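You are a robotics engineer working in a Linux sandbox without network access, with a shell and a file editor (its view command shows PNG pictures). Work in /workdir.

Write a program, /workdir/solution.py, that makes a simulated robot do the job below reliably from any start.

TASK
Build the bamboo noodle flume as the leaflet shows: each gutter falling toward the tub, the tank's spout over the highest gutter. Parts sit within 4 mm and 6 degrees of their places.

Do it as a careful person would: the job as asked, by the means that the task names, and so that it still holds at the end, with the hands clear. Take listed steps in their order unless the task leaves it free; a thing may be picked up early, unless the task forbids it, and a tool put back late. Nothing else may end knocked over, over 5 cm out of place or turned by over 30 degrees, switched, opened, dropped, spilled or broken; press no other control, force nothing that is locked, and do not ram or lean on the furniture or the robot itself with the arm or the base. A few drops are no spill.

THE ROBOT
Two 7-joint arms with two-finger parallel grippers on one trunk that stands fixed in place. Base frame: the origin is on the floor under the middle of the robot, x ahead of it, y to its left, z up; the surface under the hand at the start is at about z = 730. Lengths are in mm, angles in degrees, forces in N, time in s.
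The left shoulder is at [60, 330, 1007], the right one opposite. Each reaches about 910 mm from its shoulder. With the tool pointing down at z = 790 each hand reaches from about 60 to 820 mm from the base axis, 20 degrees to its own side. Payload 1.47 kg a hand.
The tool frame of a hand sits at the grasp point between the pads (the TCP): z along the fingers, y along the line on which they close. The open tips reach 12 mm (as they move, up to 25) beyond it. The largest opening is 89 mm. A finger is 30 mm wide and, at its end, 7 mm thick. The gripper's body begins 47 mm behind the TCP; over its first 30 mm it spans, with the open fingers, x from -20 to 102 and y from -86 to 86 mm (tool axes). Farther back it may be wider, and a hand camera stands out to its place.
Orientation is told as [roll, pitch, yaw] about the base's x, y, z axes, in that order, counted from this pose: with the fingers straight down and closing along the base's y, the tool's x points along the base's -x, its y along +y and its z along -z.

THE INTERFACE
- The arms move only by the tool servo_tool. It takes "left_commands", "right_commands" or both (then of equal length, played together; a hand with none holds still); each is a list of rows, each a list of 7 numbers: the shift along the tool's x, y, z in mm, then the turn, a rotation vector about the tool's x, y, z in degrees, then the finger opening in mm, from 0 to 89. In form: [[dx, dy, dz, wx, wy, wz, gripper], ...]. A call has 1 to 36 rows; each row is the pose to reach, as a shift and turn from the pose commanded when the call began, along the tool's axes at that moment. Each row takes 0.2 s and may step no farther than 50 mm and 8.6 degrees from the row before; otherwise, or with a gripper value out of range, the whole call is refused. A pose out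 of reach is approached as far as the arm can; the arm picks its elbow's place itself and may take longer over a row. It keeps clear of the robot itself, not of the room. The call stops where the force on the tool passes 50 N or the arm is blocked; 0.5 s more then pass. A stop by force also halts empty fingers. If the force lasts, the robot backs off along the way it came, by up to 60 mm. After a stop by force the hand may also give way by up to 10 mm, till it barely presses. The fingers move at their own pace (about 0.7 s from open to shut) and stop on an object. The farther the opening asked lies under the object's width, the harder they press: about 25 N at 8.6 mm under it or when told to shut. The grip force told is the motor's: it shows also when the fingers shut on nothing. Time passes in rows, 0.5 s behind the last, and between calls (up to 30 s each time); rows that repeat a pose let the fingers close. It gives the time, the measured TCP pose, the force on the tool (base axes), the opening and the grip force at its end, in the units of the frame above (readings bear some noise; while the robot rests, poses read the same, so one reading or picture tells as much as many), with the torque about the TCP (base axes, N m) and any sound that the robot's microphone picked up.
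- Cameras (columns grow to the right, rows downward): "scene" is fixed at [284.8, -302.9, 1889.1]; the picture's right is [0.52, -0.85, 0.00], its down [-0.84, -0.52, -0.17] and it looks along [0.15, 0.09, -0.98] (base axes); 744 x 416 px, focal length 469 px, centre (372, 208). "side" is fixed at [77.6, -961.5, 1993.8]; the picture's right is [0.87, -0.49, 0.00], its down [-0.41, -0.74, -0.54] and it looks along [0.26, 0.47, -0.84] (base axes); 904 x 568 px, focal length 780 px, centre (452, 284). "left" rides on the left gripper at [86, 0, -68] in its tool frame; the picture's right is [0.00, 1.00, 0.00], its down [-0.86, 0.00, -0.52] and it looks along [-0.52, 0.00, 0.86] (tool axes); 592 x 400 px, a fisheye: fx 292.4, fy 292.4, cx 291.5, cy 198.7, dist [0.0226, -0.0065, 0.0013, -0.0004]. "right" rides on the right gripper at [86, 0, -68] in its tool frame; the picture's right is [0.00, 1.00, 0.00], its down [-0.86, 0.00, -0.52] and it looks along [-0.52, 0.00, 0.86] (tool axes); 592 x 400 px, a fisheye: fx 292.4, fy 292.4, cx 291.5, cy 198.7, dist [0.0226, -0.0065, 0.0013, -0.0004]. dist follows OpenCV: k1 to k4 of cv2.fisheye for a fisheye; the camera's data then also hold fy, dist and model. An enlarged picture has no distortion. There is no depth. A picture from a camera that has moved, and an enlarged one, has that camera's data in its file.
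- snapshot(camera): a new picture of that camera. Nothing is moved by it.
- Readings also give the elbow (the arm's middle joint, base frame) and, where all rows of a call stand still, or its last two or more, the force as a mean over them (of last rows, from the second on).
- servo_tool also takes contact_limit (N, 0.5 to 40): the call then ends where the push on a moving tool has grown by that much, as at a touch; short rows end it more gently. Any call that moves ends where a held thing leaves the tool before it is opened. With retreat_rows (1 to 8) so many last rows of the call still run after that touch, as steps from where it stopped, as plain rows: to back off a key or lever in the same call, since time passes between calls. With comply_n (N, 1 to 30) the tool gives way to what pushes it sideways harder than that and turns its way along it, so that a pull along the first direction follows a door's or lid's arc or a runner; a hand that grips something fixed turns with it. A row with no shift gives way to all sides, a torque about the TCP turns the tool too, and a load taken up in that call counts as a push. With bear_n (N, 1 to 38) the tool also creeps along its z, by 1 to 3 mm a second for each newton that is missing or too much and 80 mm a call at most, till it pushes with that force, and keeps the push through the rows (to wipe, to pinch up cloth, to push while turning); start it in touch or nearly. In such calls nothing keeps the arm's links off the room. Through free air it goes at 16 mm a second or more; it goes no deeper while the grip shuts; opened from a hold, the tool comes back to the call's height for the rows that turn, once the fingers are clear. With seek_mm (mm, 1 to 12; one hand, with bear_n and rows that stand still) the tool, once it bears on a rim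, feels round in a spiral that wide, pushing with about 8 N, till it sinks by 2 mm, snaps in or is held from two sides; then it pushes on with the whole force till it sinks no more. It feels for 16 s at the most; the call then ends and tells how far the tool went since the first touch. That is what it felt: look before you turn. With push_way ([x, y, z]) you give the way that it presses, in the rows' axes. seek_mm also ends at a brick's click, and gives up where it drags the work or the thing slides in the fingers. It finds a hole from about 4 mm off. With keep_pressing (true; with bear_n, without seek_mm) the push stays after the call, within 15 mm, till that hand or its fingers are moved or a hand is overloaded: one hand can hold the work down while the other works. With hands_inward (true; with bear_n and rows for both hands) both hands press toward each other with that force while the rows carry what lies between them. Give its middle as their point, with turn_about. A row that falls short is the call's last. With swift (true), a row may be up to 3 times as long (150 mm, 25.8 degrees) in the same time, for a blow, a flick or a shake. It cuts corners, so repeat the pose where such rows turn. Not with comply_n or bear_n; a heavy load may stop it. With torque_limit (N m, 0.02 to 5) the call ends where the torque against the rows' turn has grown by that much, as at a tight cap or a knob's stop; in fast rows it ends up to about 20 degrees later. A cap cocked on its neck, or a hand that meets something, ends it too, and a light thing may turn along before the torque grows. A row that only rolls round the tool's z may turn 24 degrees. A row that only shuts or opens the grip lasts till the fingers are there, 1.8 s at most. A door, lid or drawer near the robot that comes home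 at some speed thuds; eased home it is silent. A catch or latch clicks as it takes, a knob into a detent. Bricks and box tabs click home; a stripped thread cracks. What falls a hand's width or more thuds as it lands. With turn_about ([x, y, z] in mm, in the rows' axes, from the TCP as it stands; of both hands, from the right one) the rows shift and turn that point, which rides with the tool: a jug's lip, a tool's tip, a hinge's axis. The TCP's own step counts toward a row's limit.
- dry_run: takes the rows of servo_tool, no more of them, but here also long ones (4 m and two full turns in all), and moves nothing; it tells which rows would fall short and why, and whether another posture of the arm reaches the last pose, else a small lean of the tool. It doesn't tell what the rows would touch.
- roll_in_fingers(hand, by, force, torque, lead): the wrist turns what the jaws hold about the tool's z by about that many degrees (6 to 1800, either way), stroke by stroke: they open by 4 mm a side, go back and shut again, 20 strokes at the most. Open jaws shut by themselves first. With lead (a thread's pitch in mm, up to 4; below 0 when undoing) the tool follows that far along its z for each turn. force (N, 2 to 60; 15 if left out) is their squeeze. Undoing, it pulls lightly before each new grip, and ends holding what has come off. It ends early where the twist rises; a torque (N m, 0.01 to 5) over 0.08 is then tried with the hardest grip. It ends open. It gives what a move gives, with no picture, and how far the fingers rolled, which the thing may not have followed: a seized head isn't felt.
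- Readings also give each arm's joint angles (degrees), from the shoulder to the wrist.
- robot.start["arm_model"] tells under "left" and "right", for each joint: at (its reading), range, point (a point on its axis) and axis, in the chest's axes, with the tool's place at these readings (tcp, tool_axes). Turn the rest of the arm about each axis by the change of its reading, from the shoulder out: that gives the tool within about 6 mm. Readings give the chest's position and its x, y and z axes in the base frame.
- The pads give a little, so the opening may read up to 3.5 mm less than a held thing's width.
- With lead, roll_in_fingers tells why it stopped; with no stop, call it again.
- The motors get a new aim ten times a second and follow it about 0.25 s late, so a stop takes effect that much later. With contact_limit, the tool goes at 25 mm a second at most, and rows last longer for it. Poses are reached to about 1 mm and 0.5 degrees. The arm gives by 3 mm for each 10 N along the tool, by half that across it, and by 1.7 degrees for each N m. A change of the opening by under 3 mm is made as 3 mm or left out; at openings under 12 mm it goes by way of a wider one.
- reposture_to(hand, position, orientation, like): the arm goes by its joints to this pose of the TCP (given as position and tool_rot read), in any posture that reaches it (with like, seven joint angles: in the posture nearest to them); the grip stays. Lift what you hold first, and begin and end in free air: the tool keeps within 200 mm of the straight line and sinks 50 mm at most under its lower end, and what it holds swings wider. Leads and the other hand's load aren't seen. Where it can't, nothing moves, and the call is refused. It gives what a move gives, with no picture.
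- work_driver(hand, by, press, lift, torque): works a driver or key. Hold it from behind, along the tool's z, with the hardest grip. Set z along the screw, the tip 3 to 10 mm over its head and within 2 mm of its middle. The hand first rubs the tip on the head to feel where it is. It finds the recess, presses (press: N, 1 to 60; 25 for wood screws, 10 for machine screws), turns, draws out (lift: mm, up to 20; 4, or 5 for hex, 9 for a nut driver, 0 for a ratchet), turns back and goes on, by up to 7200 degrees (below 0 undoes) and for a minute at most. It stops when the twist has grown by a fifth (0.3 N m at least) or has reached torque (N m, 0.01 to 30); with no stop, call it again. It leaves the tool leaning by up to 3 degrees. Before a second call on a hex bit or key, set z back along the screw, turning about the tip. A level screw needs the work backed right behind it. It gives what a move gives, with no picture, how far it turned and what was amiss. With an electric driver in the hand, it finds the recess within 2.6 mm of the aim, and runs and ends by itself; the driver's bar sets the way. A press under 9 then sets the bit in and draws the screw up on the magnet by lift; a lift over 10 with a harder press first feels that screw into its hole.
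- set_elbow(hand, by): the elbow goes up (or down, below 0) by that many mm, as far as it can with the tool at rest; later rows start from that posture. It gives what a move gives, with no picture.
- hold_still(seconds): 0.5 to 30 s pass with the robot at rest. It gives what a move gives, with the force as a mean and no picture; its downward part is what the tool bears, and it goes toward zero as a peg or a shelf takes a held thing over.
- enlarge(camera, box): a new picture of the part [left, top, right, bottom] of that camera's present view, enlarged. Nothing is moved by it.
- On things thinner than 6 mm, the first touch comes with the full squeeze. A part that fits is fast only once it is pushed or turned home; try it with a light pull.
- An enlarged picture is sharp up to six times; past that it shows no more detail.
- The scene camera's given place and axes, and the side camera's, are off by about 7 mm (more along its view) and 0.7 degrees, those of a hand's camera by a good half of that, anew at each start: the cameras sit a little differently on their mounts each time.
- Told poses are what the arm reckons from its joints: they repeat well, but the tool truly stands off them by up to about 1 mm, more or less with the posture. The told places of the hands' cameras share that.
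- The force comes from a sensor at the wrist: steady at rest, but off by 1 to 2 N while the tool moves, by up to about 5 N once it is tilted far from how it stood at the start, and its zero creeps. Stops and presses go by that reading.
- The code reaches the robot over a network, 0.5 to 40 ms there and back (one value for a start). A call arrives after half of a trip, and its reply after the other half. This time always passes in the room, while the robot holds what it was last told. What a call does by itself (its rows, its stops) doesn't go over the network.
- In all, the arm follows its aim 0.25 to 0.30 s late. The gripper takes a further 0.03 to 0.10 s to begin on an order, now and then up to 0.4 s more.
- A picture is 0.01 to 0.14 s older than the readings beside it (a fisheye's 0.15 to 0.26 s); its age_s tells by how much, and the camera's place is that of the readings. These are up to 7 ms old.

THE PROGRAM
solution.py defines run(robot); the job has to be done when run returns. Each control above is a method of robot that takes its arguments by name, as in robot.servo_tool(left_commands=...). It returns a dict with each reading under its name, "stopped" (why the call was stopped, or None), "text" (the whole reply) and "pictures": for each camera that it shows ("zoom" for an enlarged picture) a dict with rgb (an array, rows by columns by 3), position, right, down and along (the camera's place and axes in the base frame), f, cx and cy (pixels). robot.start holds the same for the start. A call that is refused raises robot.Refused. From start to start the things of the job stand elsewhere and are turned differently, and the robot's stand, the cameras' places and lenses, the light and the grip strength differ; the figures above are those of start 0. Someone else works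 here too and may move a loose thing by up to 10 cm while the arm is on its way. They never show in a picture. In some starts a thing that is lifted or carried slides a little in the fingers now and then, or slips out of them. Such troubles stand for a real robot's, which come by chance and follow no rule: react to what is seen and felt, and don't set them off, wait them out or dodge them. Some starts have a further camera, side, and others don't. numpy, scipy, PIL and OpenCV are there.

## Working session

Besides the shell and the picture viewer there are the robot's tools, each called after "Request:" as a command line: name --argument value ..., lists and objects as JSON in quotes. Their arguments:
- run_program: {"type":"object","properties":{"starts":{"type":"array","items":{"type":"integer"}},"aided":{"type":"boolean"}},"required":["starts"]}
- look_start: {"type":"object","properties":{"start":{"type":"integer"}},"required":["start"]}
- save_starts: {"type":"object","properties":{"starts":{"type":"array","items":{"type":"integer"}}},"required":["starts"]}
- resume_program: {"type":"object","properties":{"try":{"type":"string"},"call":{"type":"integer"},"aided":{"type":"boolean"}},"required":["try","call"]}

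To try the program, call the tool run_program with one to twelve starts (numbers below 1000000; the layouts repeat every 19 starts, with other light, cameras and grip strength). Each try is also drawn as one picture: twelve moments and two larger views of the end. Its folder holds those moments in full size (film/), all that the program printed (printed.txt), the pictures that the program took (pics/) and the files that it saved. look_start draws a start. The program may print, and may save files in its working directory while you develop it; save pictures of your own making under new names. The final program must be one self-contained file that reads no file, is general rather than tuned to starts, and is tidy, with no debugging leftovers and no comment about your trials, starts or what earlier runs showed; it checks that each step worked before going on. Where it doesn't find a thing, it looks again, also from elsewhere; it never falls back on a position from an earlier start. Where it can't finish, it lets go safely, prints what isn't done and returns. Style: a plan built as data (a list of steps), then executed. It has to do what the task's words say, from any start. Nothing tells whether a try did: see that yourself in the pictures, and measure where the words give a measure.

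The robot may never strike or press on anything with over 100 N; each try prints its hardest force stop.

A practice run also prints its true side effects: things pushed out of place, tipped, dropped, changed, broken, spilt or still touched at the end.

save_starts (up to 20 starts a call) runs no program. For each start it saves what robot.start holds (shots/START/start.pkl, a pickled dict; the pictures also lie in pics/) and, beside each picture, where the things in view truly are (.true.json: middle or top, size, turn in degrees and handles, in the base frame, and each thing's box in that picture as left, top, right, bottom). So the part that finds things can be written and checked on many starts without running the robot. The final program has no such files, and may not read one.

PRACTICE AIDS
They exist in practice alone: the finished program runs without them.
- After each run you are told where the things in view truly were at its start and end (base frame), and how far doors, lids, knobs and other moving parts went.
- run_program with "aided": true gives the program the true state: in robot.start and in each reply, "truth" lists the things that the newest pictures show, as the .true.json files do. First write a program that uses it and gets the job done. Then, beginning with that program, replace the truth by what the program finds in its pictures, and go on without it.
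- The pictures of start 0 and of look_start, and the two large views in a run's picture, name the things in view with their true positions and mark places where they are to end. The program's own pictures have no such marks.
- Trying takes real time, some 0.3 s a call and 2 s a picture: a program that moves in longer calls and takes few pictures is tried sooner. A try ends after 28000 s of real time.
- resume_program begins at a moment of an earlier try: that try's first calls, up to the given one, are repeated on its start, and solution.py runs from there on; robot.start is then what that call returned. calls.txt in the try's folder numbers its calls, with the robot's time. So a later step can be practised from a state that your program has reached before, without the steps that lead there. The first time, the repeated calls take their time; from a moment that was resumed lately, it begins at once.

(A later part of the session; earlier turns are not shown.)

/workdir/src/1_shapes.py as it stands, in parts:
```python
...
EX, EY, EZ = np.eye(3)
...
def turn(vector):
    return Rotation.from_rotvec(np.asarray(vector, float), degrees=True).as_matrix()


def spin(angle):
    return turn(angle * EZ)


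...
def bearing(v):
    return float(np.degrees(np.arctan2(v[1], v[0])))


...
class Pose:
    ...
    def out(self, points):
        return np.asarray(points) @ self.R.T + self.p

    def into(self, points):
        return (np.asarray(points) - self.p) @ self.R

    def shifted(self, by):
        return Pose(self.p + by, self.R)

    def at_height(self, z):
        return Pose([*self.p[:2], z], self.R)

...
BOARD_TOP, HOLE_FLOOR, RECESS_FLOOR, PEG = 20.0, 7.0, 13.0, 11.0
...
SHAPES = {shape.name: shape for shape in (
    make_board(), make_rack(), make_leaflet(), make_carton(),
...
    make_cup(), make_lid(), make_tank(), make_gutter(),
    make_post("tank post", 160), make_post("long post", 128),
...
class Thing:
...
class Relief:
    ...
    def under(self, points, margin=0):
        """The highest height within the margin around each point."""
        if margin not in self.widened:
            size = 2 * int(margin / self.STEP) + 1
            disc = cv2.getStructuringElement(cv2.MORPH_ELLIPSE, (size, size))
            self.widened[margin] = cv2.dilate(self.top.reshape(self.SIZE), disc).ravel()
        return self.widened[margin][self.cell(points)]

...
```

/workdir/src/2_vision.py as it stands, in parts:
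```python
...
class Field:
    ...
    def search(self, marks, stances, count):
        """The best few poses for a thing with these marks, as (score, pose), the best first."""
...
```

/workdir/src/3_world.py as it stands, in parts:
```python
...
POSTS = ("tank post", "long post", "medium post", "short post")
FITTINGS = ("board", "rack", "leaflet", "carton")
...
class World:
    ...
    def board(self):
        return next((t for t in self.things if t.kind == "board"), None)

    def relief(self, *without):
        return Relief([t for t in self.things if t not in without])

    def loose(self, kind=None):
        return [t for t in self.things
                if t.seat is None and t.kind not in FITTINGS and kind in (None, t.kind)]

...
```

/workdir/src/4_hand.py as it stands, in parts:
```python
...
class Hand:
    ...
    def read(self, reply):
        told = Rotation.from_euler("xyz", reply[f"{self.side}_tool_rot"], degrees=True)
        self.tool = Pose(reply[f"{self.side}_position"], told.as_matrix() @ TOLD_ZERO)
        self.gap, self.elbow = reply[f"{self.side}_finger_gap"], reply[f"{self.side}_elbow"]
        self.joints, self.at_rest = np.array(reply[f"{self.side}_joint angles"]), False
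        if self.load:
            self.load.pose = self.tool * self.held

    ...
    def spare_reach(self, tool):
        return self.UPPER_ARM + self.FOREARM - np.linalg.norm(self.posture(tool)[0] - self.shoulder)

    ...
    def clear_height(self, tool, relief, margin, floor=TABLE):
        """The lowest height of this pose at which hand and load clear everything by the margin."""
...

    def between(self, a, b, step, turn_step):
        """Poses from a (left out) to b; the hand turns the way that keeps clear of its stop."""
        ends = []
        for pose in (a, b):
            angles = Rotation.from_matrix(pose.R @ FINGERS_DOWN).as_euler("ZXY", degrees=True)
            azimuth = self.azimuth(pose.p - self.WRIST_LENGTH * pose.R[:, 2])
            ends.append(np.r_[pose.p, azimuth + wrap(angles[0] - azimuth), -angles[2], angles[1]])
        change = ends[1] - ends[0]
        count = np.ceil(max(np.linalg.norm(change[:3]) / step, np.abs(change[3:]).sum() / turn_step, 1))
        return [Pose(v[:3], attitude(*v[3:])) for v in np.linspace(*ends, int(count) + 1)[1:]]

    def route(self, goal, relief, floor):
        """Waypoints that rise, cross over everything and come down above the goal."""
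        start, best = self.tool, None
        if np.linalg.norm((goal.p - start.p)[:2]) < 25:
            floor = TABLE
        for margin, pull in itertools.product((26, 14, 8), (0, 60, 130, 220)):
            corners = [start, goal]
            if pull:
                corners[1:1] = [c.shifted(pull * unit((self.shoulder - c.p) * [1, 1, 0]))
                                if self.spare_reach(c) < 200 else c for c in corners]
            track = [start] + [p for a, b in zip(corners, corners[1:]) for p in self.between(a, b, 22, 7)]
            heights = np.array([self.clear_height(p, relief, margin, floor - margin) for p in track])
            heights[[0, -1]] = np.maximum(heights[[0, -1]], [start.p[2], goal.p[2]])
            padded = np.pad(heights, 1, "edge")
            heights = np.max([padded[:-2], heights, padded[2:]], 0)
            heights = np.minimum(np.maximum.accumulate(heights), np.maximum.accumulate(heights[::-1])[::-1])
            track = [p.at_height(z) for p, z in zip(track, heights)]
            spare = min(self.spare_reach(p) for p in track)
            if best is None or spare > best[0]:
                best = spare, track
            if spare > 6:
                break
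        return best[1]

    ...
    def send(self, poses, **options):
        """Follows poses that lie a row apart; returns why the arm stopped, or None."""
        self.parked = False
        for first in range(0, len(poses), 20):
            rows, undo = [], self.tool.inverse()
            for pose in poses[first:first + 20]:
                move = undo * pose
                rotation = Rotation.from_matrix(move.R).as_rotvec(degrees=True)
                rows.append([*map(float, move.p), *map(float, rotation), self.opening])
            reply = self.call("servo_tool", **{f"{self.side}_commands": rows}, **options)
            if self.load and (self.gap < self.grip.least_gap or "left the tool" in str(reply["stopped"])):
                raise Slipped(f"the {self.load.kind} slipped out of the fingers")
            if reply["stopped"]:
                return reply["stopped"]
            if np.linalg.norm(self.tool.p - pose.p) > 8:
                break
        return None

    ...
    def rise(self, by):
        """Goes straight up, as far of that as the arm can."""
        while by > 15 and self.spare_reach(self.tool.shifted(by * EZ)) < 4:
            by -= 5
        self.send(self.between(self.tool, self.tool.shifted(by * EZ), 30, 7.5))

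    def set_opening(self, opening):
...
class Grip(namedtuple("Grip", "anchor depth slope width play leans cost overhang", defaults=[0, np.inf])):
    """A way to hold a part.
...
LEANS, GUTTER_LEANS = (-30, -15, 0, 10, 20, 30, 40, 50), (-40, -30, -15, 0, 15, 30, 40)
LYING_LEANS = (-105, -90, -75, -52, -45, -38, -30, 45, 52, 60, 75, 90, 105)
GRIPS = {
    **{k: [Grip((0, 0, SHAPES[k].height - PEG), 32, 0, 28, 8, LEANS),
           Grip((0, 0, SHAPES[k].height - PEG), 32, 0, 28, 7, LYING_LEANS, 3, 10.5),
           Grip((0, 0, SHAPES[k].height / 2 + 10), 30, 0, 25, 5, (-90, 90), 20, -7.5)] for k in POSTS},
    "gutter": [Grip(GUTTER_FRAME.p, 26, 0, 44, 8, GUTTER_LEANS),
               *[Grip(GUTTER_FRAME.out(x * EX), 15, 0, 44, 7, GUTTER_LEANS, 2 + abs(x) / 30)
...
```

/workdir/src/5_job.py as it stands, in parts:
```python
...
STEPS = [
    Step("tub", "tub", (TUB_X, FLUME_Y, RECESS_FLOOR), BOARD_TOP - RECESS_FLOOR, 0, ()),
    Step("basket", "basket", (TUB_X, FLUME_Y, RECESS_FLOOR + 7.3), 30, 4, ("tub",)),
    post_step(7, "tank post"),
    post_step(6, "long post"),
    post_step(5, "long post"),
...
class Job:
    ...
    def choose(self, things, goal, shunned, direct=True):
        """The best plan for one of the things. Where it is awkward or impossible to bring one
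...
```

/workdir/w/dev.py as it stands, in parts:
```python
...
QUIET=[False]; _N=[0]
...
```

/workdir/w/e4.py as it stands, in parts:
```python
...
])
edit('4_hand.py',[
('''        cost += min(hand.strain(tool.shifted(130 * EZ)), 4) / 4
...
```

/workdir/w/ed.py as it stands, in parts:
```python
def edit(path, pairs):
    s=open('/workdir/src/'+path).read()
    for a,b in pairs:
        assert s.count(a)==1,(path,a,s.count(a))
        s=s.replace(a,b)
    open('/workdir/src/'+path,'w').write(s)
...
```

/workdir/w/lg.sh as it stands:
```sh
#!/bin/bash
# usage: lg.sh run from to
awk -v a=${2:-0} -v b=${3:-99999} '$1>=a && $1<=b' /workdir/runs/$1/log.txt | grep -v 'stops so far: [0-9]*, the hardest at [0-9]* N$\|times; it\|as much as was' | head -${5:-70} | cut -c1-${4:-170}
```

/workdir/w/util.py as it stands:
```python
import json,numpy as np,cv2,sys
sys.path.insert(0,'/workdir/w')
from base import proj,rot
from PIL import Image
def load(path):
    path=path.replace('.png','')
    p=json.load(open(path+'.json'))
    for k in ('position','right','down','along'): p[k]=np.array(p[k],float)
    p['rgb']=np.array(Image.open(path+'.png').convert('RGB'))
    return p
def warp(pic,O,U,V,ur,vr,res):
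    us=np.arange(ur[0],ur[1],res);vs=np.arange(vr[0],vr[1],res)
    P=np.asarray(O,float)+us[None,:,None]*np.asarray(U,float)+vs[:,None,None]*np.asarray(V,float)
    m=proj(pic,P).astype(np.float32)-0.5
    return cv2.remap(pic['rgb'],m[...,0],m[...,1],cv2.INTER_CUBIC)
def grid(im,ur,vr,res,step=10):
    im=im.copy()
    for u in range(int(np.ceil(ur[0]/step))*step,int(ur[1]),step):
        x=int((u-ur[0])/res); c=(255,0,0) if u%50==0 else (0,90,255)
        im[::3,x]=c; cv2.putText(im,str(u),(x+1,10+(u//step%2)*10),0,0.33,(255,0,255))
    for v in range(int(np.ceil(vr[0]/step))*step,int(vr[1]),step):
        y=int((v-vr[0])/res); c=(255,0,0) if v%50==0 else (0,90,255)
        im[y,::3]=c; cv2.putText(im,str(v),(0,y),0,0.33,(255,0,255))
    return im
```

```bash
cd /workdir; w/lg.sh 016_start52 500 860 150 900 | grep -v "guess\|elbow\| board " | head -95; grep -n "WORK_LO\|^TABLE" src/1_shapes.py
```

```text
 506 confirm <long post [452.5 -11.3 737.9] y0.0 t0> 0.92 [-0.6 -0.9 0.9]
 506 plan post 6 left 0.06 True (453,-11,847 h-36 l-0 r0) (613,108,846 h-18 l-0 r0) long post
 511 confirm <long post [452.5 -11.1 737.0] y0.0 t0> 0.95 [0.0 0.2 -0.9]
 514 gap 27.60 [-0.2 0.1 -0.1]
 517 load long post 0.99 foot [-0.1 -0.2 0.6] rot [0.6 -0.1 0.0] 27.60
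 519   robot: stopped in row 10 (left hand): the held thing left the tool; the commanded pose is now the measured one
 519 SLIP <long post [612.3 108.8 799.5] y17.8 t0> (613,110,908 h-18 l-0 r-1)
 530 found <long post [579.6 68.9 763.8] y101.6 t90>
 537 scrutiny <long post [579.4 69.0 763.6] y102.2 t90> 0.95
 537 scrutiny <long post [579.4 69.0 763.6] y102.2 t90> 0.97
 537 found <tank post [619.6 139.9 775.1] y121.5 t103>
 545 scrutiny <tank post [619.2 139.8 775.0] y121.1 t102> 0.98
 545 scrutiny <tank post [619.2 139.8 775.0] y121.1 t102> 0.98
 545 TROUBLE post 6 the long post slipped out of the fingers
 550 confirm <long post [461.8 -179.3 737.1] y0.0 t0> 1.00 [-0.7 -1.7 0.1]
 550 plan post 6 left 0.09 True (462,-179,846 h-48 l-0 r0) (613,108,846 h-18 l-0 r0) long post
 555 confirm <long post [461.5 -178.9 737.1] y0.0 t0> 0.98 [-0.3 0.4 -0.0]
 558 gap 27.60 [-0.3 -0.1 0.2]
 561 load long post 0.98 foot [-0.3 -0.2 -0.0] rot [0.9 -0.0 0.0] 27.60
 566 load long post 0.98 foot [-0.5 -0.2 0.0] rot [-0.1 0.0 0.0] 27.60
 570 lowered long post 0.17 [1.0 0.3] (0, 0)
 572 load long post 0.98 foot [-0.6 -0.2 0.3] rot [-0.2 -0.6 0.0] 27.60
 577 verify post 6 0.98 [-0.5 -0.8 0.0] [-0.0 0.1 -0.0]
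 577 plan post 5 right 57.38 False (641,63,789 h12 l-0 r36) (707,-416,776 h-123 l-0 r-0) long post
 588 confirm <long post [581.4 70.6 764.2] y100.6 t90> 1.00 [2.0 1.6 0.7]
 591 gap 0.00 [2.2 -0.7 3.2]
 593 TROUBLE post 5 the fingers didn't close on the long post
 603 verify post 6 0.98 [0.4 -0.5 0.3] [-0.0 0.1 -0.0]
 603 plan post 5 right 55.04 False (644,59,786 h12 l1 r48) (725,-305,776 h101 l0 r0) long post
 613 confirm <long post [582.3 67.4 764.4] y103.9 t90> 1.00 [0.9 -3.2 0.2]
 617 gap 0.00 [1.3 -1.4 1.7]
 619 TROUBLE post 5 the fingers didn't close on the long post
 628 verify post 6 0.99 [-0.1 -0.7 0.3] [-0.0 0.1 -0.0]
 628 plan post 5 right 56.34 False (645,59,786 h-166 l-0 r-48) (721,-412,775 h59 l-0 r-12) long post
 638 confirm <long post [584.0 68.8 764.3] y102.7 t87> 0.77 [1.7 1.4 -0.1]
 645   robot: right hand out of reach, approached as far as the arm can: row 15 (row 15: the arm is stretched; short by 1.0 mm and 4.0 degrees)
 646 REFUSED servo_tool row 1 steps farther than a row can; nothing moved
 646 TROUBLE post 5 the robot refused servo_tool: row 1 steps farther than a row can; nothing moved
 647   robot: right hand out of reach, approached as far as the arm can: row 3 (row 3: the arm is stretched; short by 31.0 mm and 0.0 degrees)
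 647 UNFOLD right [56.0 84.0 -79.0 22.0 30.0 96.0 2.0]
 654 verify post 6 0.24 [3.9 0.8 7.7] [-2.5 1.8 0.0]
 658 verify post 6 0.22 [-2.9 0.0 0.5] [2.0 -0.5 0.0]
 662 verify post 6 0.24 [4.2 2.3 5.7] [-0.0 -3.7 -0.0]
 668 scrutiny <long post [615.4 107.3 731.8] y-90.5 t5> 0.17
 668 scrutiny <long post [620.9 106.5 722.9] y-90.6 t9> 0.20
 678 found <long post [610.4 104.8 741.9] y94.1 t20>
 685 scrutiny <long post [609.1 104.5 740.7] y94.2 t21> 0.98
 685 scrutiny <long post [609.1 104.6 740.6] y94.2 t21> 0.98
 685 TROUBLE post 6 the long post isn't in its place
 685 plan post 6 left 3.16 False (636,132,843 h-14 l-11 r-18) (388,-200,839 h-60 l-0 r0) long post
 691 confirm <long post [609.6 104.4 741.4] y94.2 t21> 0.98 [0.5 -0.2 0.8]
 694 gap 28.10 [0.2 -0.1 -0.7]
 697 load long post 0.99 foot [0.2 -0.5 -0.0] rot [0.7 -0.1 0.0] 28.10
 702 load long post 0.96 foot [0.2 0.0 -0.0] rot [-0.0 -0.2 0.0] 28.10
 707 lowered long post -0.29 [1.3 -0.8] (0, 0)
 709 load long post 0.85 foot [-0.7 -0.0 0.1] rot [-0.3 -0.7 -0.0] 28.10
 718 confirm <long post [388.2 -199.5 730.1] y47.6 t0> 1.00 [0.3 -0.3 0.1]
 718 plan post 6 left 0.04 True (388,-199,839 h-60 l-0 r0) (612,107,846 h-18 l-0 r0) long post
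 724 confirm <long post [387.9 -199.1 729.6] y47.6 t0> 0.94 [-0.2 0.4 -0.5]
 729 gap 27.60 [0.7 -0.2 0.1]
 732 load long post 0.91 foot [0.3 -1.0 0.9] rot [0.5 -0.2 0.0] 27.60
 737 load long post 0.99 foot [-0.5 0.1 -0.0] rot [-0.1 0.2 -0.0] 27.60
 740 lowered long post 0.40 [0.8 -0.4] (0, 0)
 742 load long post 0.98 foot [-1.2 -0.3 -0.1] rot [-0.1 -1.0 -0.0] 27.60
 747 verify post 6 0.98 [0.4 -0.7 0.2] [-0.0 0.1 -0.0]
 747 plan post 5 right 63.59 False (646,64,788 h21 l4 r48) (726,-326,778 h108 l3 r0) long post
 758 confirm <long post [584.4 66.0 764.3] y110.9 t90> 1.00 [0.4 -2.8 -0.1]
 764 gap 0.00 [1.8 -1.2 2.5]
 766 TROUBLE post 5 the fingers didn't close on the long post
 776 verify post 6 0.33 [-1.5 3.2 -2.2] [0.1 -2.9 -0.0]
 780 verify post 6 0.27 [0.4 -1.4 6.6] [0.7 0.9 0.0]
 784 verify post 6 0.55 [-2.3 -1.2 9.4] [-0.5 0.2 0.0]
 790 scrutiny <long post [609.9 107.5 730.7] y-90.5 t4> 0.41
 790 scrutiny <long post [610.3 106.3 729.1] y-90.5 t5> 0.40
 800 found <long post [612.6 103.4 741.2] y-50.3 t15>
 807 scrutiny <long post [611.1 104.4 739.4] y-50.3 t15> 0.96
 807 scrutiny <long post [611.1 104.4 739.4] y-50.3 t15> 0.96
 807 TROUBLE post 6 the long post isn't in its place
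 812 confirm <long post [611.7 104.0 740.6] y-50.3 t15> 0.99 [0.6 -0.4 1.1]
 812 plan post 6 left 3.09 False (604,131,846 h-27 l10 r-11) (388,-200,839 h-60 l-0 r0) long post
 817 confirm <long post [611.7 104.1 740.4] y-50.3 t15> 0.98 [-0.0 0.1 -0.1]
 820 gap 27.60 [-0.2 0.4 0.2]
 823 load long post 0.97 foot [-0.1 -0.4 -0.1] rot [0.9 -0.0 0.0] 27.60
 828 load long post 0.95 foot [0.3 0.3 -0.0] rot [-0.0 -0.2 0.0] 27.60
 832 lowered long post 0.38 [0.0 -0.7] (0, 0)
 834 load long post 0.89 foot [-1.0 -0.7 -0.0] rot [-0.3 -0.7 0.0] 27.60
 843 confirm <long post [386.4 -200.3 730.4] y-85.0 t0> 1.00 [0.2 -0.4 0.4]
 843 plan post 6 left 0.04 True (386,-200,839 h-61 l-0 r0) (612,107,846 h-19 l-0 r0) long post
 849 confirm <long post [386.3 -199.7 729.8] y-85.0 t0> 0.91 [-0.1 0.6 -0.6]
 855 gap 27.60 [-0.3 0.7 0.3]
 858 load long post 0.90 foot [-0.1 -0.2 0.8] rot [0.4 -0.2 -0.0] 27.60
18:TABLE = 730.0
19:WORK_LO, WORK_HI = np.array([170.0, -1000.0]), np.array([1060.0, 620.0])
```

```bash
cd /workdir; cat w/t11.py; cat src/1_shapes.py | sed -n 1,460p
```

```text
# planning coverage for fallen parts
exec(open('/workdir/w/dev.py').read())
from t2 import NAMES
QUIET[0]=True
class R: pass
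n=sys.argv[1]; rng=np.random.default_rng(1)
def world(n):
    r=R(); r.start=pickle.load(open(f'shots/{n}/start.pkl','rb')); job=Job(r); w=job.world
    for l in open(f'runs/012_start{n}/log.txt'):
        m=re.search(r'^ *(\d+) found <([a-z ]+) \[([^\]]*)\] y([-\d.]+)',l)
        if m and int(m[1])<75:
            t=Thing(m[2],Pose(np.array(m[3].split(),float),spin(float(m[4])))); w.things.append(t)
            if t.kind not in FITTINGS: w.footholds.append(t.pose.p[:2])
    return job,w
job,w=world(n)
for s in STEPS:
    seat=w.board.pose*Pose(s.seat); t=w.loose(s.kind)[0]
    if s.name in sys.argv[2].split(','):
        res=[]; t0=time.time()
        while len(res)<int(sys.argv[3]):
            A=turn(rng.choice([-1,1])*72*EX) if s.kind=='gutter' else turn((84.3 if s.kind=='cup' else 90)*EY)@spin(rng.uniform(90,270))
            Rm=spin(rng.uniform(0,360))@A; z=-(t.shape.cloud@Rm[2]).min()
            t.pose=Pose([*(seat.p[:2]+rng.uniform([-270,-200],[60,200])),TABLE+z],Rm); rel=w.relief(t); tops=rel.under(t.hull,3)
            if tops.max()>751: continue
            if tops.max()>731:
                if rel.under(t.middle)<731: continue
                t.pose=t.pose.shifted(20*EZ)
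            p=job.choose([t],seat,[])
            if p: res.append(('D' if p.direct else 'R' if p.goal.R[2,2]>.9 else 'L')+'%.0f'%p.cost)
            else: res.append('!!%s/%.0f'%(t.pose.p.round().astype(int).tolist(),bearing(t.pose.R[:,2])))
        print(s.name,*res,round(time.time()-t0))
    t.seat=Pose(s.seat); t.pose=seat
"""Builds the bamboo noodle flume that the leaflet shows.

The hand cameras survey the table and are calibrated on the holes of the board. The parts are
then put in place one by one in the leaflet's order (see STEPS). Each part is looked at right
before it is taken, again in the fingers over its place, and once more after it has been let go.
Lengths are in mm, angles in degrees, and places in the robot's base frame unless said otherwise.
"""
import copy
import itertools
from collections import Counter, namedtuple
from functools import cached_property, lru_cache

import cv2
import numpy as np
from scipy.ndimage import gaussian_filter1d
from scipy.spatial.transform import Rotation

TABLE = 730.0
WORK_LO, WORK_HI = np.array([170.0, -1000.0]), np.array([1060.0, 620.0])
EX, EY, EZ = np.eye(3)


# ---------------------------------------------------------------------------------------------
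# Geometry
# ---------------------------------------------------------------------------------------------

def turn(vector):
    return Rotation.from_rotvec(np.asarray(vector, float), degrees=True).as_matrix()


def spin(angle):
    return turn(angle * EZ)


def unit(v):
    v = np.asarray(v, float)
    return v / (np.linalg.norm(v, axis=-1, keepdims=True) + 1e-12)


def wrap(angle):
    return (angle + 180.0) % 360.0 - 180.0


def bearing(v):
    return float(np.degrees(np.arctan2(v[1], v[0])))


def angle_between(a, b):
    return float(np.degrees(np.arccos(np.clip(unit(a) @ unit(b), -1, 1))))


def spaced(a, b, step):
    """Points from a to b, no farther apart than step."""
    a, b = np.asarray(a, float), np.asarray(b, float)
    return np.linspace(a, b, int(np.ceil(np.linalg.norm(b - a) / step)) + 1)


def lattice(lo, hi, step):
    axes = [spaced(a, b, step) for a, b in zip(lo, hi)]
    return np.stack(np.meshgrid(*axes, indexing="ij"), -1).reshape(-1, len(axes))


def box_skin(lo, hi, step):
    points = lattice(lo, hi, step)
    return points[(np.isclose(points, lo) | np.isclose(points, hi)).any(1)]


def rays(count, start=0.0, sweep=360.0):
    a = np.radians(start + sweep * (np.arange(count) + 0.5) / count)
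    return np.stack([np.cos(a), np.sin(a), 0 * a], -1)


def ring(radius, z, count=12):
    return radius * rays(count) + z * EZ


class Pose:
    def __init__(self, p=(0, 0, 0), R=np.eye(3)):
        self.p, self.R = np.array(p, float), np.array(R, float)

    def __mul__(self, other):
        return Pose(self.out(other.p), self.R @ other.R)

    def inverse(self):
        return Pose(-self.p @ self.R, self.R.T)

    def out(self, points):
        return np.asarray(points) @ self.R.T + self.p

    def into(self, points):
        return (np.asarray(points) - self.p) @ self.R

    def shifted(self, by):
        return Pose(self.p + by, self.R)

    def at_height(self, z):
        return Pose([*self.p[:2], z], self.R)

    def turned(self, R, about):
        return Pose(about + R @ (self.p - about), R @ self.R)


# ---------------------------------------------------------------------------------------------
# The things of the job
# ---------------------------------------------------------------------------------------------

class Shape:
    """A kind of thing in its own frame: the origin is under its middle, z is up.

    cloud: points of its surface; edges: rows of point, tangent and the normals of the two faces
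    that meet there; cones: round walls, whose outline depends on the viewer; marks: groups of
    points that have (weight above 0) or lack (below 0) some colours, to find the thing by when it
    stands upright; colours: those that show when it has fallen; period: the turn that repeats its
    looks, 0 if it is round; peg: the length of a thin peg on its top.
    """

    def __init__(self, name, colours, period=0, peg=0.0):
        self.name, self.colours, self.period, self.peg = name, tuple(colours.split()), period, peg
        self.cloud, self.edges = np.zeros((0, 3)), np.zeros((0, 4, 3))
        self.cones, self.marks = [], []

    @property
    def height(self):
        return self.cloud[:, 2].max()

    @property
    def radius(self):
        return np.hypot(*self.cloud[:, :2].T).max()

    def add_surface(self, points):
        self.cloud = np.vstack([self.cloud, points])

    def add_edge(self, *columns):
        self.edges = np.vstack([self.edges, np.stack(np.broadcast_arrays(*columns), 1)])

    def add_line(self, a, b, face, other_face, step=4):
        self.add_edge(spaced(a, b, step)[1:-1], unit(np.subtract(b, a)), face, other_face)

    def add_hole(self, x, y, z, radius):
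        out = rays(int(12 + radius))
        self.add_edge(radius * out + [x, y, z], np.cross(EZ, out), EZ, EZ)

    def add_lathe(self, profile, rims=(), walls=(), frame=Pose()):
        """A body of revolution; the (radius, z) profile runs from the bottom up its outside."""
        profile = np.array(profile, float)
        slopes = unit(np.diff(profile, axis=0))
        for a, b in zip(profile, profile[1:]):
            for r, z in spaced(a, b, 1.4):
                self.add_surface(frame.out(ring(r, z, int(4.5 * r) + 1)))
        for i in rims:
            r, z = profile[i]
            out = rays(int(14 + 1.4 * r))
            faces = [dz * out - dr * EZ for dr, dz in slopes[i - 1:i + 1]]
            self.add_edge(frame.out(r * out + z * EZ),
                          *[v @ frame.R.T for v in (np.cross(EZ, out), *faces)])
        self.cones += [(frame, *profile[i], *profile[i + 1], 0 * EX) for i in walls]

    def add_block(self, length, width, height):
        x, y = length / 2, width / 2
        self.add_surface(lattice([-x, -y, height], [x, y, height], 1.4))
        corners = np.array([[-x, -y, height], [x, -y, height], [x, y, height], [-x, y, height]])
        for a, b in zip(corners, np.roll(corners, -1, 0)):
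            self.add_line(a, b, EZ, EZ, step=8)

    def add_mark(self, colours, weight, *points):
        self.marks.append((tuple(colours.split()), weight, np.vstack(points)))

    def at_rest(self, R):
        """Its pose in an attitude, with its middle over the origin and its lowest point at z = 0."""
        return Pose([*-R[:2, 2] * self.height / 2, -(self.cloud @ R[2]).min()], R)

    def marks_when_turned(self, R):
        """Marks for any attitude: its colours within its outline from above, and none around."""
        points = self.cloud @ R.T
        corner = points[:, :2].min(0) - 15
        top = np.full((70, 70), -999, np.float32)
        np.maximum.at(top, tuple(np.rint((points[:, :2] - corner) / 3).astype(int).T), points[:, 2])
        narrow, wide, wider = (op(top, np.ones((k, k), np.uint8))
                               for op, k in ((cv2.erode, 3), (cv2.dilate, 3), (cv2.dilate, 5)))
        marks = []
        for weight, where, z in ((1, narrow > -999, top), (-1, (wide == -999) & (wider > -999), wider)):
            spots = np.c_[corner + 3 * np.argwhere(where), z[where]]
            marks.append((self.colours, weight, np.random.default_rng(0).permutation(spots)[:32] @ R))
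        return marks

    def outline(self, eye):
        """The edge points that face an eye, and their tangents."""
        sight = unit(eye - self.edges[:, 0])
        facing = np.einsum("nfk,nk->nf", self.edges[:, 2:], sight).max(1) > 0.12
        points, tangents = [self.edges[facing, 0]], [self.edges[facing, 1]]
        for frame, r0, z0, r1, z1, open_side in self.cones:
            seen_from = frame.into(eye)
            cosine = (r0 + (r1 - r0) / (z1 - z0) * (seen_from[2] - z0)) / np.hypot(*seen_from[:2])
            if abs(cosine) < 0.85:
                for side in (-1, 1):
                    out = spin(bearing(seen_from) + side * np.degrees(np.arccos(cosine)))[:, 0]
                    if out @ open_side <= 0:
                        a, b = frame.out([r0 * out + z0 * EZ, r1 * out + z1 * EZ])
                        points.append(spaced(a, b, 3)[1:-1])
                        tangents.append(np.broadcast_to(unit(b - a), points[-1].shape))
        points, tangents = np.vstack(points), np.vstack(tangents)
        in_sight = ~self.hides(points, eye)
        return points[in_sight], tangents[in_sight]

    def hides(self, points, eye):
        """Which of the points lie behind its own round walls."""
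        hidden = np.zeros(len(points), bool)
        on_the_way = points + np.arange(2.0, 110.0, 3.0)[:, None, None] * unit(eye - points)
        for frame, r0, z0, r1, z1, open_side in self.cones:
            q = frame.into(on_the_way)
            inside = np.hypot(q[..., 0], q[..., 1]) < np.interp(q[..., 2], [z0, z1], [r0, r1]) - 0.8
            beside = (q[..., 2] > z0) & (q[..., 2] < z1) & (q @ open_side <= 0)
            hidden |= ((inside[1:] != inside[:-1]) & beside[1:] & beside[:-1]).any(0)
        return hidden

    def lookalikes(self, pose, fallen=False):
        """The pose, and those others in which it shows much the same outline."""
        spins = {0: [0], 180: [0, 180], 360: range(0, 360, 15) if fallen else [0]}[self.period]
        flips = [0, 180] if fallen and self.period != 180 else [0]
        return [pose * Pose().turned(turn(flip * EX) @ spin(angle), (self.height - self.peg) / 2 * EZ)
                for flip in flips for angle in spins]


BOARD_TOP, HOLE_FLOOR, RECESS_FLOOR, PEG = 20.0, 7.0, 13.0, 11.0
FLUME_Y, CUP_Y = 23.1, -43.9
POST_XS = (159.0, 79.0, 19.0, -61.0, -121.0, -201.0, -275.2)       # from the tub to the tank
TUB_X, CUP_XS = 240.0, (49.0, -91.0)
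GUTTER_FRAME = Pose([0, 0, 38.1], turn(4.0 * EY))                  # the trough's axis; x falls


def make_post(name, length):
    shape, cap, node = Shape(name, "green pale", peg=PEG), length - PEG, 0.62 * (length - 3)
    shape.add_lathe([(0, 0), (12, 0), (14, 3), (14, node - 2.5), (14, node + 2.5), (14, cap), (6, cap),
                     (6, length - 3), (4, length), (0, length)], rims=(2, 3, 4, 5, 8), walls=(2, 4, 6))
    shape.add_mark("pale", 0.7, ring(7, cap + 3, 8))
    shape.add_mark("pale", -0.7, ring(22, cap + 3))
    shape.add_mark("pale green", 0.5, spaced([0, 0, 22], [0, 0, cap - 8], 8))
    shape.add_mark("pale green", -0.5, [0, 0, length + 16], [0, 0, length + 24])
    return shape


def make_gutter():
    shape, frame, half = Shape("gutter", "green pale olive", 180), GUTTER_FRAME, 80.0
    arc = rays(44, 180, 180)[:, [2, 0, 1]]
    for x in spaced(-half, half, 1.4):
        shape.add_surface(frame.out(np.vstack([22 * arc, 18 * arc]) + x * EX))
    for x in (-40, 40):
        shape.add_lathe([(0, 0), (12, 0), (12, 15 - x / 15)], rims=(1,), walls=(1,), frame=Pose(x * EX))
    shape.cones.append((frame * Pose(R=turn(90 * EY)), 21.7, -half, 21.7, half, -EX))
    along, arc = frame.R[:, 0], arc[1::3]
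    for side, (radius, facing) in itertools.product((-1, 1), ((21.7, 1), (18, -1))):
        shape.add_line(*frame.out([[x, radius * side, 0] for x in (-half, half)]), EZ, EZ)
        shape.add_edge(frame.out(radius * arc + side * half * EX), np.cross(EX, arc) @ frame.R.T,
                       side * along, facing * arc @ frame.R.T)
        shape.add_line(*frame.out([[facing * half, y * side, 0] for y in (18, 22)]), EZ, EZ, 0.8)
    shape.add_mark("pale", 1, lattice([-72, -10, 36], [72, 10, 36], 20))
    shape.add_mark("pale", -0.6, lattice([-66, -32, 36], [66, 32, 36], 64))
    shape.add_mark("pale", -0.4, [-90, 0, 36], [90, 0, 36])
    return shape


def make_tank():
    shape = Shape("tank", "green pale olive", 360)
    shape.add_lathe([(0, 0), (27, 0), (27, 14), (27, 18), (27, 80), (22.4, 80), (22.4, 20), (0, 20)],
                    rims=(1, 2, 3, 4, 5), walls=(1, 2, 3))
    shape.add_lathe([(0, 0), (5, 0), (5, 29.4), (0, 29.4)], rims=(2,), walls=(1,),
                    frame=Pose([27, 0, 32.4], turn(99 * EY)))
    shape.add_mark("olive dark", 0.7, ring(14, 80))
    shape.add_mark("olive dark", -0.7, ring(34, 80))
    shape.add_mark("pale green", 0.3, ring(25, 80), ring(25, 64))
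    shape.add_mark("pale green", 0.3, spaced([36, 0, 31], [54, 0, 28], 6))
    shape.add_mark("pale green", -0.3, [[46, y, 29] for y in (-14, 14)])
    return shape


def make_lid():
    shape = Shape("lid", "wood")
    shape.add_lathe([(0, 0), (19.5, 0), (21, 7), (28, 7), (28, 11.5), (26, 13), (8.7, 13), (8.7, 25),
                     (6.5, 27), (0, 27)], rims=(3, 4, 7))
    shape.add_mark("wood", 1, ring(20, 14), ring(8, 14, 4))
    shape.add_mark("wood", -1, ring(37, 14))
    return shape


def make_vessel(name, outside, inside, foot, rim, height, wall, floor, rims=(1, 2)):
    shape = Shape(name, outside)
    shape.add_lathe([(0, 0), (foot, 0), (rim, height), (rim - wall, height), (foot - wall, floor),
                     (0, floor)], rims, walls=(1,))
    shape.add_mark(inside, 1, ring(rim - 11, height, 16), ring(rim / 3, height, 6))
    shape.add_mark(inside, -1, ring(rim + 8, height, 16))
    return shape


def make_cup():
    shape = make_vessel("cup", "red", "dark", 22.5, 28, 55, 3, 4, rims=(1, 2, 3))
    shape.add_mark("red", 0.6, ring(26, 55), ring(25, 40))
    return shape


def make_board():
    shape = Shape("board", "wood", 360)
    shape.add_block(610, 160, BOARD_TOP)
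    for x, y, radius in ([(x, FLUME_Y, 14.1) for x in POST_XS] + [(TUB_X, FLUME_Y, 47.4)]
                         + [(x, CUP_Y, 24.3) for x in CUP_XS]):
        shape.add_hole(x, y, BOARD_TOP, radius)
    shape.add_mark("wood", 0.6, lattice([-295, -70, 20], [295, 70, 20], 150))
    shape.add_mark("wood", -0.6, lattice([-280, -90, 20], [280, 90, 20], 190),
                   [[x, y, 20] for x in (-315, 315) for y in (-50, 50)])
    shape.add_mark("wood", -0.4, [[x, FLUME_Y, 20] for x in POST_XS])
    shape.add_mark("wood", 0.4, [[x, -FLUME_Y + 10, 20] for x in POST_XS])
    return shape


def make_rack():
    shape = Shape("rack", "dark", 180)
    shape.add_block(390, 46, 20)
    inside = lattice([-188, -16, 20], [188, 16, 20], 33)
    shape.add_mark("dark", 0.6, inside)
    shape.add_mark("table", -0.4, inside)
    shape.add_mark("table", 0.4, lattice([-180, -36, 20], [180, 36, 20], 72))
    shape.add_mark("dark", 0.2, [[x, y, 20] for x in (-188, 188) for y in (-14, 14)])
    shape.add_mark("dark", -0.3, [[x, y, 20] for x in (-205, 205) for y in (-14, 14)])
    return shape


def make_carton():
    shape = Shape("carton", "blue", 180)
    shape.add_block(200, 116, 40)
    shape.add_mark("blue", 1, lattice([-92, -50, 40], [92, 50, 40], 50))
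    shape.add_mark("blue", -1, box_skin([-110, -68], [110, 68], 50) @ np.eye(2, 3) + 40 * EZ)
    return shape


def make_leaflet():
    """A card that leans back along x; it is found by the pictures in its lowest row."""
    shape, face = Shape("leaflet", "table", 360), Pose(R=turn(29.5 * EY))
    shape.add_surface(face.out(lattice([0, -212, 0], [0, 212, 305], 1.4)))
    shape.add_surface(lattice([150, -212, 250], [200, 212, 250], 1.4))

    def printed(y0, z0, y1, z1):
        return face.out(spaced([0, y0, z0], [0, y1, z1], 12))

    pictures = printed(-190, 36, -80, 36), printed(-190, 56, -80, 56), printed(-40, 25, 50, 40)
    paper = (printed(-190, 18, -80, 18), printed(-190, 72, -80, 72), printed(-208, 30, -208, 60),
             printed(-65, 50, -40, 70), printed(0, 10, 60, 15))
    shape.add_mark("wood dark red olive green straw", 0.5, *pictures)
    shape.add_mark("table", -0.5, *pictures)
    shape.add_mark("table", 0.5, *paper)
    return shape


SHAPES = {shape.name: shape for shape in (
    make_board(), make_rack(), make_leaflet(), make_carton(),
    make_vessel("tub", "birch", "birch", 43.5, 55, 36.3, 4.5, 5),
    make_vessel("basket", "straw", "straw", 35, 49, 41.8, 3, 3),
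    make_cup(), make_lid(), make_tank(), make_gutter(),
    make_post("tank post", 160), make_post("long post", 128),
    make_post("medium post", 96), make_post("short post", 64))}


class Thing:
    def __init__(self, kind, pose):
        self.kind, self.shape, self.pose = kind, SHAPES[kind], pose
        self.drawn = None
        self.seat = None                            # its pose on the board, once it is in place

    @property
    def middle(self):
        return self.pose.out(self.shape.height / 2 * EZ)

    @property
    def tilt(self):
        return angle_between(self.pose.R[:, 2], EZ)

    @property
    def top(self):
        return self.hull[:, 2].max()

    @property
    def marks(self):
        return self.shape.marks if self.tilt < 15 else self.shape.marks_when_turned(self.pose.R)

    @property
    def hull(self):
        """Enough points of its surface to bound it."""
        return self.pose.out(self.shape.cloud[::7])

    def cells(self):
        """The cells of the relief that the thing covers, and its height in each."""
        if self.drawn is None or self.drawn[0] is not self.pose:
            points = self.pose.out(self.shape.cloud)
            points = points[np.argsort(-points[:, 2])]
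            cells, first = np.unique(Relief.cell(points), return_index=True)
            self.drawn = self.pose, cells, points[first, 2].astype(np.float32)
        return self.drawn[1:]


class Relief:
    """The height of the highest thing over each spot of the table."""

    STEP, LO, SIZE = 2.0, np.array([-100.0, -1200.0]), (700, 1050)

    def __init__(self, things):
        self.top = np.full(self.SIZE[0] * self.SIZE[1], TABLE, np.float32)
        for thing in things:
            cells, heights = thing.cells()
            self.top[cells] = np.maximum(self.top[cells], heights)
        self.widened = {0: self.top}

    @classmethod
    def cell(cls, points):
        i = np.clip((points[..., :2] - cls.LO) / cls.STEP, 0, np.subtract(cls.SIZE, 1)).astype(int)
        return i[..., 0] * cls.SIZE[1] + i[..., 1]

    def under(self, points, margin=0):
        """The highest height within the margin around each point."""
        if margin not in self.widened:
            size = 2 * int(margin / self.STEP) + 1
            disc = cv2.getStructuringElement(cv2.MORPH_ELLIPSE, (size, size))
            self.widened[margin] = cv2.dilate(self.top.reshape(self.SIZE), disc).ravel()
        return self.widened[margin][self.cell(points)]

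    def hides(self, points, eye):
        lengths = np.arange(2.0, 330.0, 3.0)[:, None, None]
        on_the_way = points + lengths * unit(eye - points)
        near = lengths[..., 0] < np.linalg.norm(eye - points, axis=1)
        return (near & (self.under(on_the_way) > on_the_way[..., 2] + 1)).any(0)


# ---------------------------------------------------------------------------------------------
# The gripper, in the tool's frame
# ---------------------------------------------------------------------------------------------

def tip_length(gap):
    return float(np.interp(gap, [0, 28, 45, 60, 89], [24.5, 24, 22.3, 20, 12]))


@lru_cache(maxsize=None)
def finger_parts(gap):
    """Points on the pads, the fingers' backs and the links that carry them."""
    tip, y = tip_length(gap), gap / 2
    elbow = np.array([np.interp(gap, [5, 28, 60, 89], v)
                      for v in ([0, 0, 0, 0], [55, 65, 77, 86], [-41, -47, -57, -70])])
    knuckle = np.array([0, y + 15, tip - 44])
    one_side = (box_skin([-15, y, tip - 38], [15, y + 7, tip], 7.5),
                box_skin([-9, y + 7, tip - 48], [9, y + 15, tip - 8], 9),
                np.vstack([spaced(a + x * EX, b + x * EX, 7) for x in (-1, 0, 1) for a, b, x in (
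                    (knuckle, elbow, 8 * x), (elbow, np.array([0, 45, -95]), 8 * x),
                    (knuckle - 12 * EY, np.array([0, 20, -65]), 14 * x))]))
    return [part * [1, side, 1] for side in (-1, 1) for part in one_side]


GRIPPER_BODY = np.vstack([
    box_skin([-22, -53, -78], [30, 53, -48], 11), box_skin([-38, -53, -160], [38, 53, -78], 14),
    box_skin([72, -15, -102], [110, 15, -62], 10), box_skin([37, -15, -130], [85, 15, -102], 14),
    box_skin([-57, -25, -124], [-30, 25, -78], 14),
    *[ring(46, z, 16) for z in range(-290, -150, 20)]])
```

```bash
cd /workdir/w; cp -r ../src src_v5; cat > e1.py <<'E'
from ed import *
edit('4_hand.py',[
('''GRIPS = {
    **{k: [Grip((0, 0, SHAPES[k].height - PEG), 32, 0, 28, 8, LEANS),
           Grip((0, 0, SHAPES[k].height - PEG), 32, 0, 28, 7, LYING_LEANS, 3, 10.5),
           Grip((0, 0, SHAPES[k].height / 2 + 10), 30, 0, 25, 5, (-90, 90), 20, -7.5)] for k in POSTS},
''','''ACROSS_LEANS = (-105, -90, -75, 75, 90, 105)
GRIPS = {
    **{k: [Grip((0, 0, SHAPES[k].height - PEG), 32, 0, 28, 8, LEANS),
           Grip((0, 0, SHAPES[k].height - PEG), 32, 0, 28, 7, LYING_LEANS, 3, 10.5),
           *[Grip((0, 0, z), 32, 0, 28, 7, ACROSS_LEANS, 1 + abs(z - 10 - SHAPES[k].height / 2) / 30, 10.5)
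             for z in np.arange(25, SHAPES[k].height - 20, 24)]] for k in POSTS},
'''),
('''            heights = np.array([self.clear_height(p, relief, margin, floor - margin) for p in track])
''','''            heights = np.array([max(self.clear_height(p, relief, margin),
                                    self.top_reach(p, self.clear_height(p, relief, margin, floor - margin)))
                                for p in track])
'''),
('''    def between(self, a, b, step, turn_step):''','''    def top_reach(self, tool, height):
        """That height, or else the highest above the pose at which the arm can hold the tool so."""
        while height > tool.p[2] and self.spare_reach(tool.at_height(height)) < 8:
            height -= 5
        return height

    def between(self, a, b, step, turn_step):'''),
('''        while by > 15 and self.spare_reach(self.tool.shifted(by * EZ)) < 4:
            by -= 5
        self.send(self.between(self.tool, self.tool.shifted(by * EZ), 30, 7.5))
''','''        height = max(self.top_reach(self.tool, self.tool.p[2] + by), self.tool.p[2] + min(by, 15))
        self.send(self.between(self.tool, self.tool.at_height(height), 30, 7.5))
'''),
('''            for pose in poses[first:first + 20]:
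''','''            for pose in self.between(self.tool, poses[first], 48, 8.3) + poses[first + 1:first + 20]:
'''),
])
E
cat ed.py; python3 e1.py; grep -n "def between" -A 14 ../src/4_hand.py
```

```text
def edit(path, pairs):
    s=open('/workdir/src/'+path).read()
    for a,b in pairs:
        assert s.count(a)==1,(path,a,s.count(a))
        s=s.replace(a,b)
    open('/workdir/src/'+path,'w').write(s)
def between(path,a,b,new):
    s=open('/workdir/src/'+path).read(); i=s.index(a); j=s.index(b,i+1) if b else len(s)
    open('/workdir/src/'+path,'w').write(s[:i]+new+s[j:])
152:    def between(self, a, b, step, turn_step):
153-        """Poses from a (left out) to b; the hand turns the way that keeps clear of its stop."""
154-        ends = []
155-        for pose in (a, b):
156-            angles = Rotation.from_matrix(pose.R @ FINGERS_DOWN).as_euler("ZXY", degrees=True)
157-            azimuth = self.azimuth(pose.p - self.WRIST_LENGTH * pose.R[:, 2])
158-            ends.append(np.r_[pose.p, azimuth + wrap(angles[0] - azimuth), -angles[2], angles[1]])
159-        change = ends[1] - ends[0]
160-        count = np.ceil(max(np.linalg.norm(change[:3]) / step, np.abs(change[3:]).sum() / turn_step, 1))
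161-        return [Pose(v[:3], attitude(*v[3:])) for v in np.linspace(*ends, int(count) + 1)[1:]]
162-
163-    def route(self, goal, relief, floor):
164-        """Waypoints that rise, cross over everything and come down above the goal."""
165-        start, best = self.tool, None
166-        if np.linalg.norm((goal.p - start.p)[:2]) < 25:
```

```bash
cd /workdir; cat > w/t12.py <<'E'
# planning coverage for fallen posts that settle on the relief and may roll to a wall
exec(open('/workdir/w/dev.py').read())
QUIET[0]=True
class R: pass
def world(n):
    r=R(); r.start=pickle.load(open(f'/workdir/shots/{n}/start.pkl','rb')); job=Job(r); w=job.world
    for l in open(glob.glob(f'/workdir/runs/01[23]_start{n}/log.txt')[0]):
        m=re.search(r'^ *(\d+) found <([a-z ]+) \[([^\]]*)\] y([-\d.]+)',l)
        if m and int(m[1])<75:
            t=Thing(m[2],Pose(np.array(m[3].split(),float),spin(float(m[4])))); w.things.append(t)
            if t.kind not in FITTINGS: w.footholds.append(t.pose.p[:2])
    return job,w
def settle(t,xy,yaw,rel,sp=0):
    best=None; c=t.shape.cloud[::3]
    for pitch in (range(-24,25,2) if t.kind in POSTS or t.kind=='tank' else [-5.7+k for k in range(-20,21,4)]):
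        Rm=spin(yaw)@turn((90+pitch)*EY)@spin(sp); p=Pose([*xy,0]-Rm[:,2]*t.shape.height/2,Rm); q=p.out(c)
        z=(rel.under(q)-q[:,2]).max()
        if best is None or z<best[0]-1e-6: best=z,p.shifted(z*EZ),rel.under(q).max()
    return best
def fallen(t,xy,rel,rng):
    yaw=rng.uniform(0,360); sp=rng.uniform(90,270); z,p,top=settle(t,xy,yaw,rel,sp)
    if top>751: return None
    side=spin(yaw)[:2,1]; d=rng.choice([-2,2])
    for _ in range(int(rng.uniform(0,20))):
        n=settle(t,xy+d*side,yaw,rel,sp)
        if n[0]>z+0.5 or n[2]>751: break
        xy=xy+d*side; z,p,top=n
    for _ in range(30):
        n=min(((settle(t,xy+d*side,yaw+a,rel,sp),d,a) for d,a in((-1.5,0),(1.5,0),(0,-1.5),(0,1.5))),key=lambda n:n[0][0])
        if n[0][0]>z-0.4: break
        xy=xy+n[1]*side; yaw+=n[2]; z,p,top=n[0]
    return p if top<751 else None
if __name__=='__main__':
  for n in sys.argv[1].split(','):
    rng=np.random.default_rng(int(n)); job,w=world(n)
    for s in STEPS:
        seat=w.board.pose*Pose(s.seat); t=w.loose(s.kind)[0]; origin=t.pose.p[:2]
        if s.name in sys.argv[2].split(','):
            res=[]; t0=time.time(); rel=w.relief(t)
            while len(res)<int(sys.argv[3]):
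                f=min(rng.uniform(0,1.3),1); xy=origin*(1-f)+f*seat.p[:2]+rng.uniform(40,115)*spin(rng.uniform(0,360))[:2,0]
                p=fallen(t,xy,rel,rng)
                if p is None: continue
                t.pose=p; p=job.choose([t],seat,[])
                if p: res.append(('D' if p.direct else 'R' if p.goal.R[2,2]>.9 else 'L')+'%.0f'%p.cost)
                else: res.append('!!%s/%.0f/%.0f'%(w.board.pose.into(t.middle).round().astype(int).tolist(),bearing(w.board.pose.R.T@t.pose.R[:,2]),t.tilt))
            print(n,s.name,*res,round(time.time()-t0),flush=True)
        t.seat=Pose(s.seat); t.pose=seat
E
export OMP_NUM_THREADS=1; ls runs | grep '^01[23]' | tr '\n' ' '; (timeout 550 python3 w/t12.py 0,2 "post 7,post 5,post 3,post 1" 12 > w/o1.txt 2>&1 &  timeout 550 python3 w/t12.py 1,3 "post 7,post 5,post 3,post 1" 12 > w/o2.txt 2>&1; wait); cat w/o1.txt w/o2.txt
```

```text
012_start0 012_start12 012_start15 012_start2 012_start3 012_start9 013_start1 013_start4 013_start5 013_start6 013_start7 013_start8 0 post 7 L30 L30 D5 D12 D11 D9 L27 D8 D7 D13 D7 L27 111
0 post 5 D10 L27 D11 D13 D15 D9 L28 L32 L30 L28 L30 L24 125
0 post 3 !![57, 99, 14]/6/90 R17 L29 D8 D15 !![-73, -13, 34]/17/90 D14 !![331, -54, 14]/83/90 !![21, -92, 29]/1/90 L29 D9 L34 51
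0 post 1 !![-29, -92, 28]/-1/90 L40 L33 L36 L30 R15 R22 L32 R13 L32 R20 L37 89
2 post 7 L27 L29 L27 D8 L29 D6 L27 D7 D16 D7 L28 D10 121
1 post 7 L34 D7 L27 L27 L28 L30 D8 L28 L35 L28 D8 L30 264
1 post 5 D15 D19 L29 L26 D10 L25 D10 L27 D15 D9 L29 D8 109
1 post 3 D14 L26 L27 L27 !![39, 108, 14]/17/90 D8 D7 L30 L28 D10 !![-39, 88, 32]/131/112 D11 86
```

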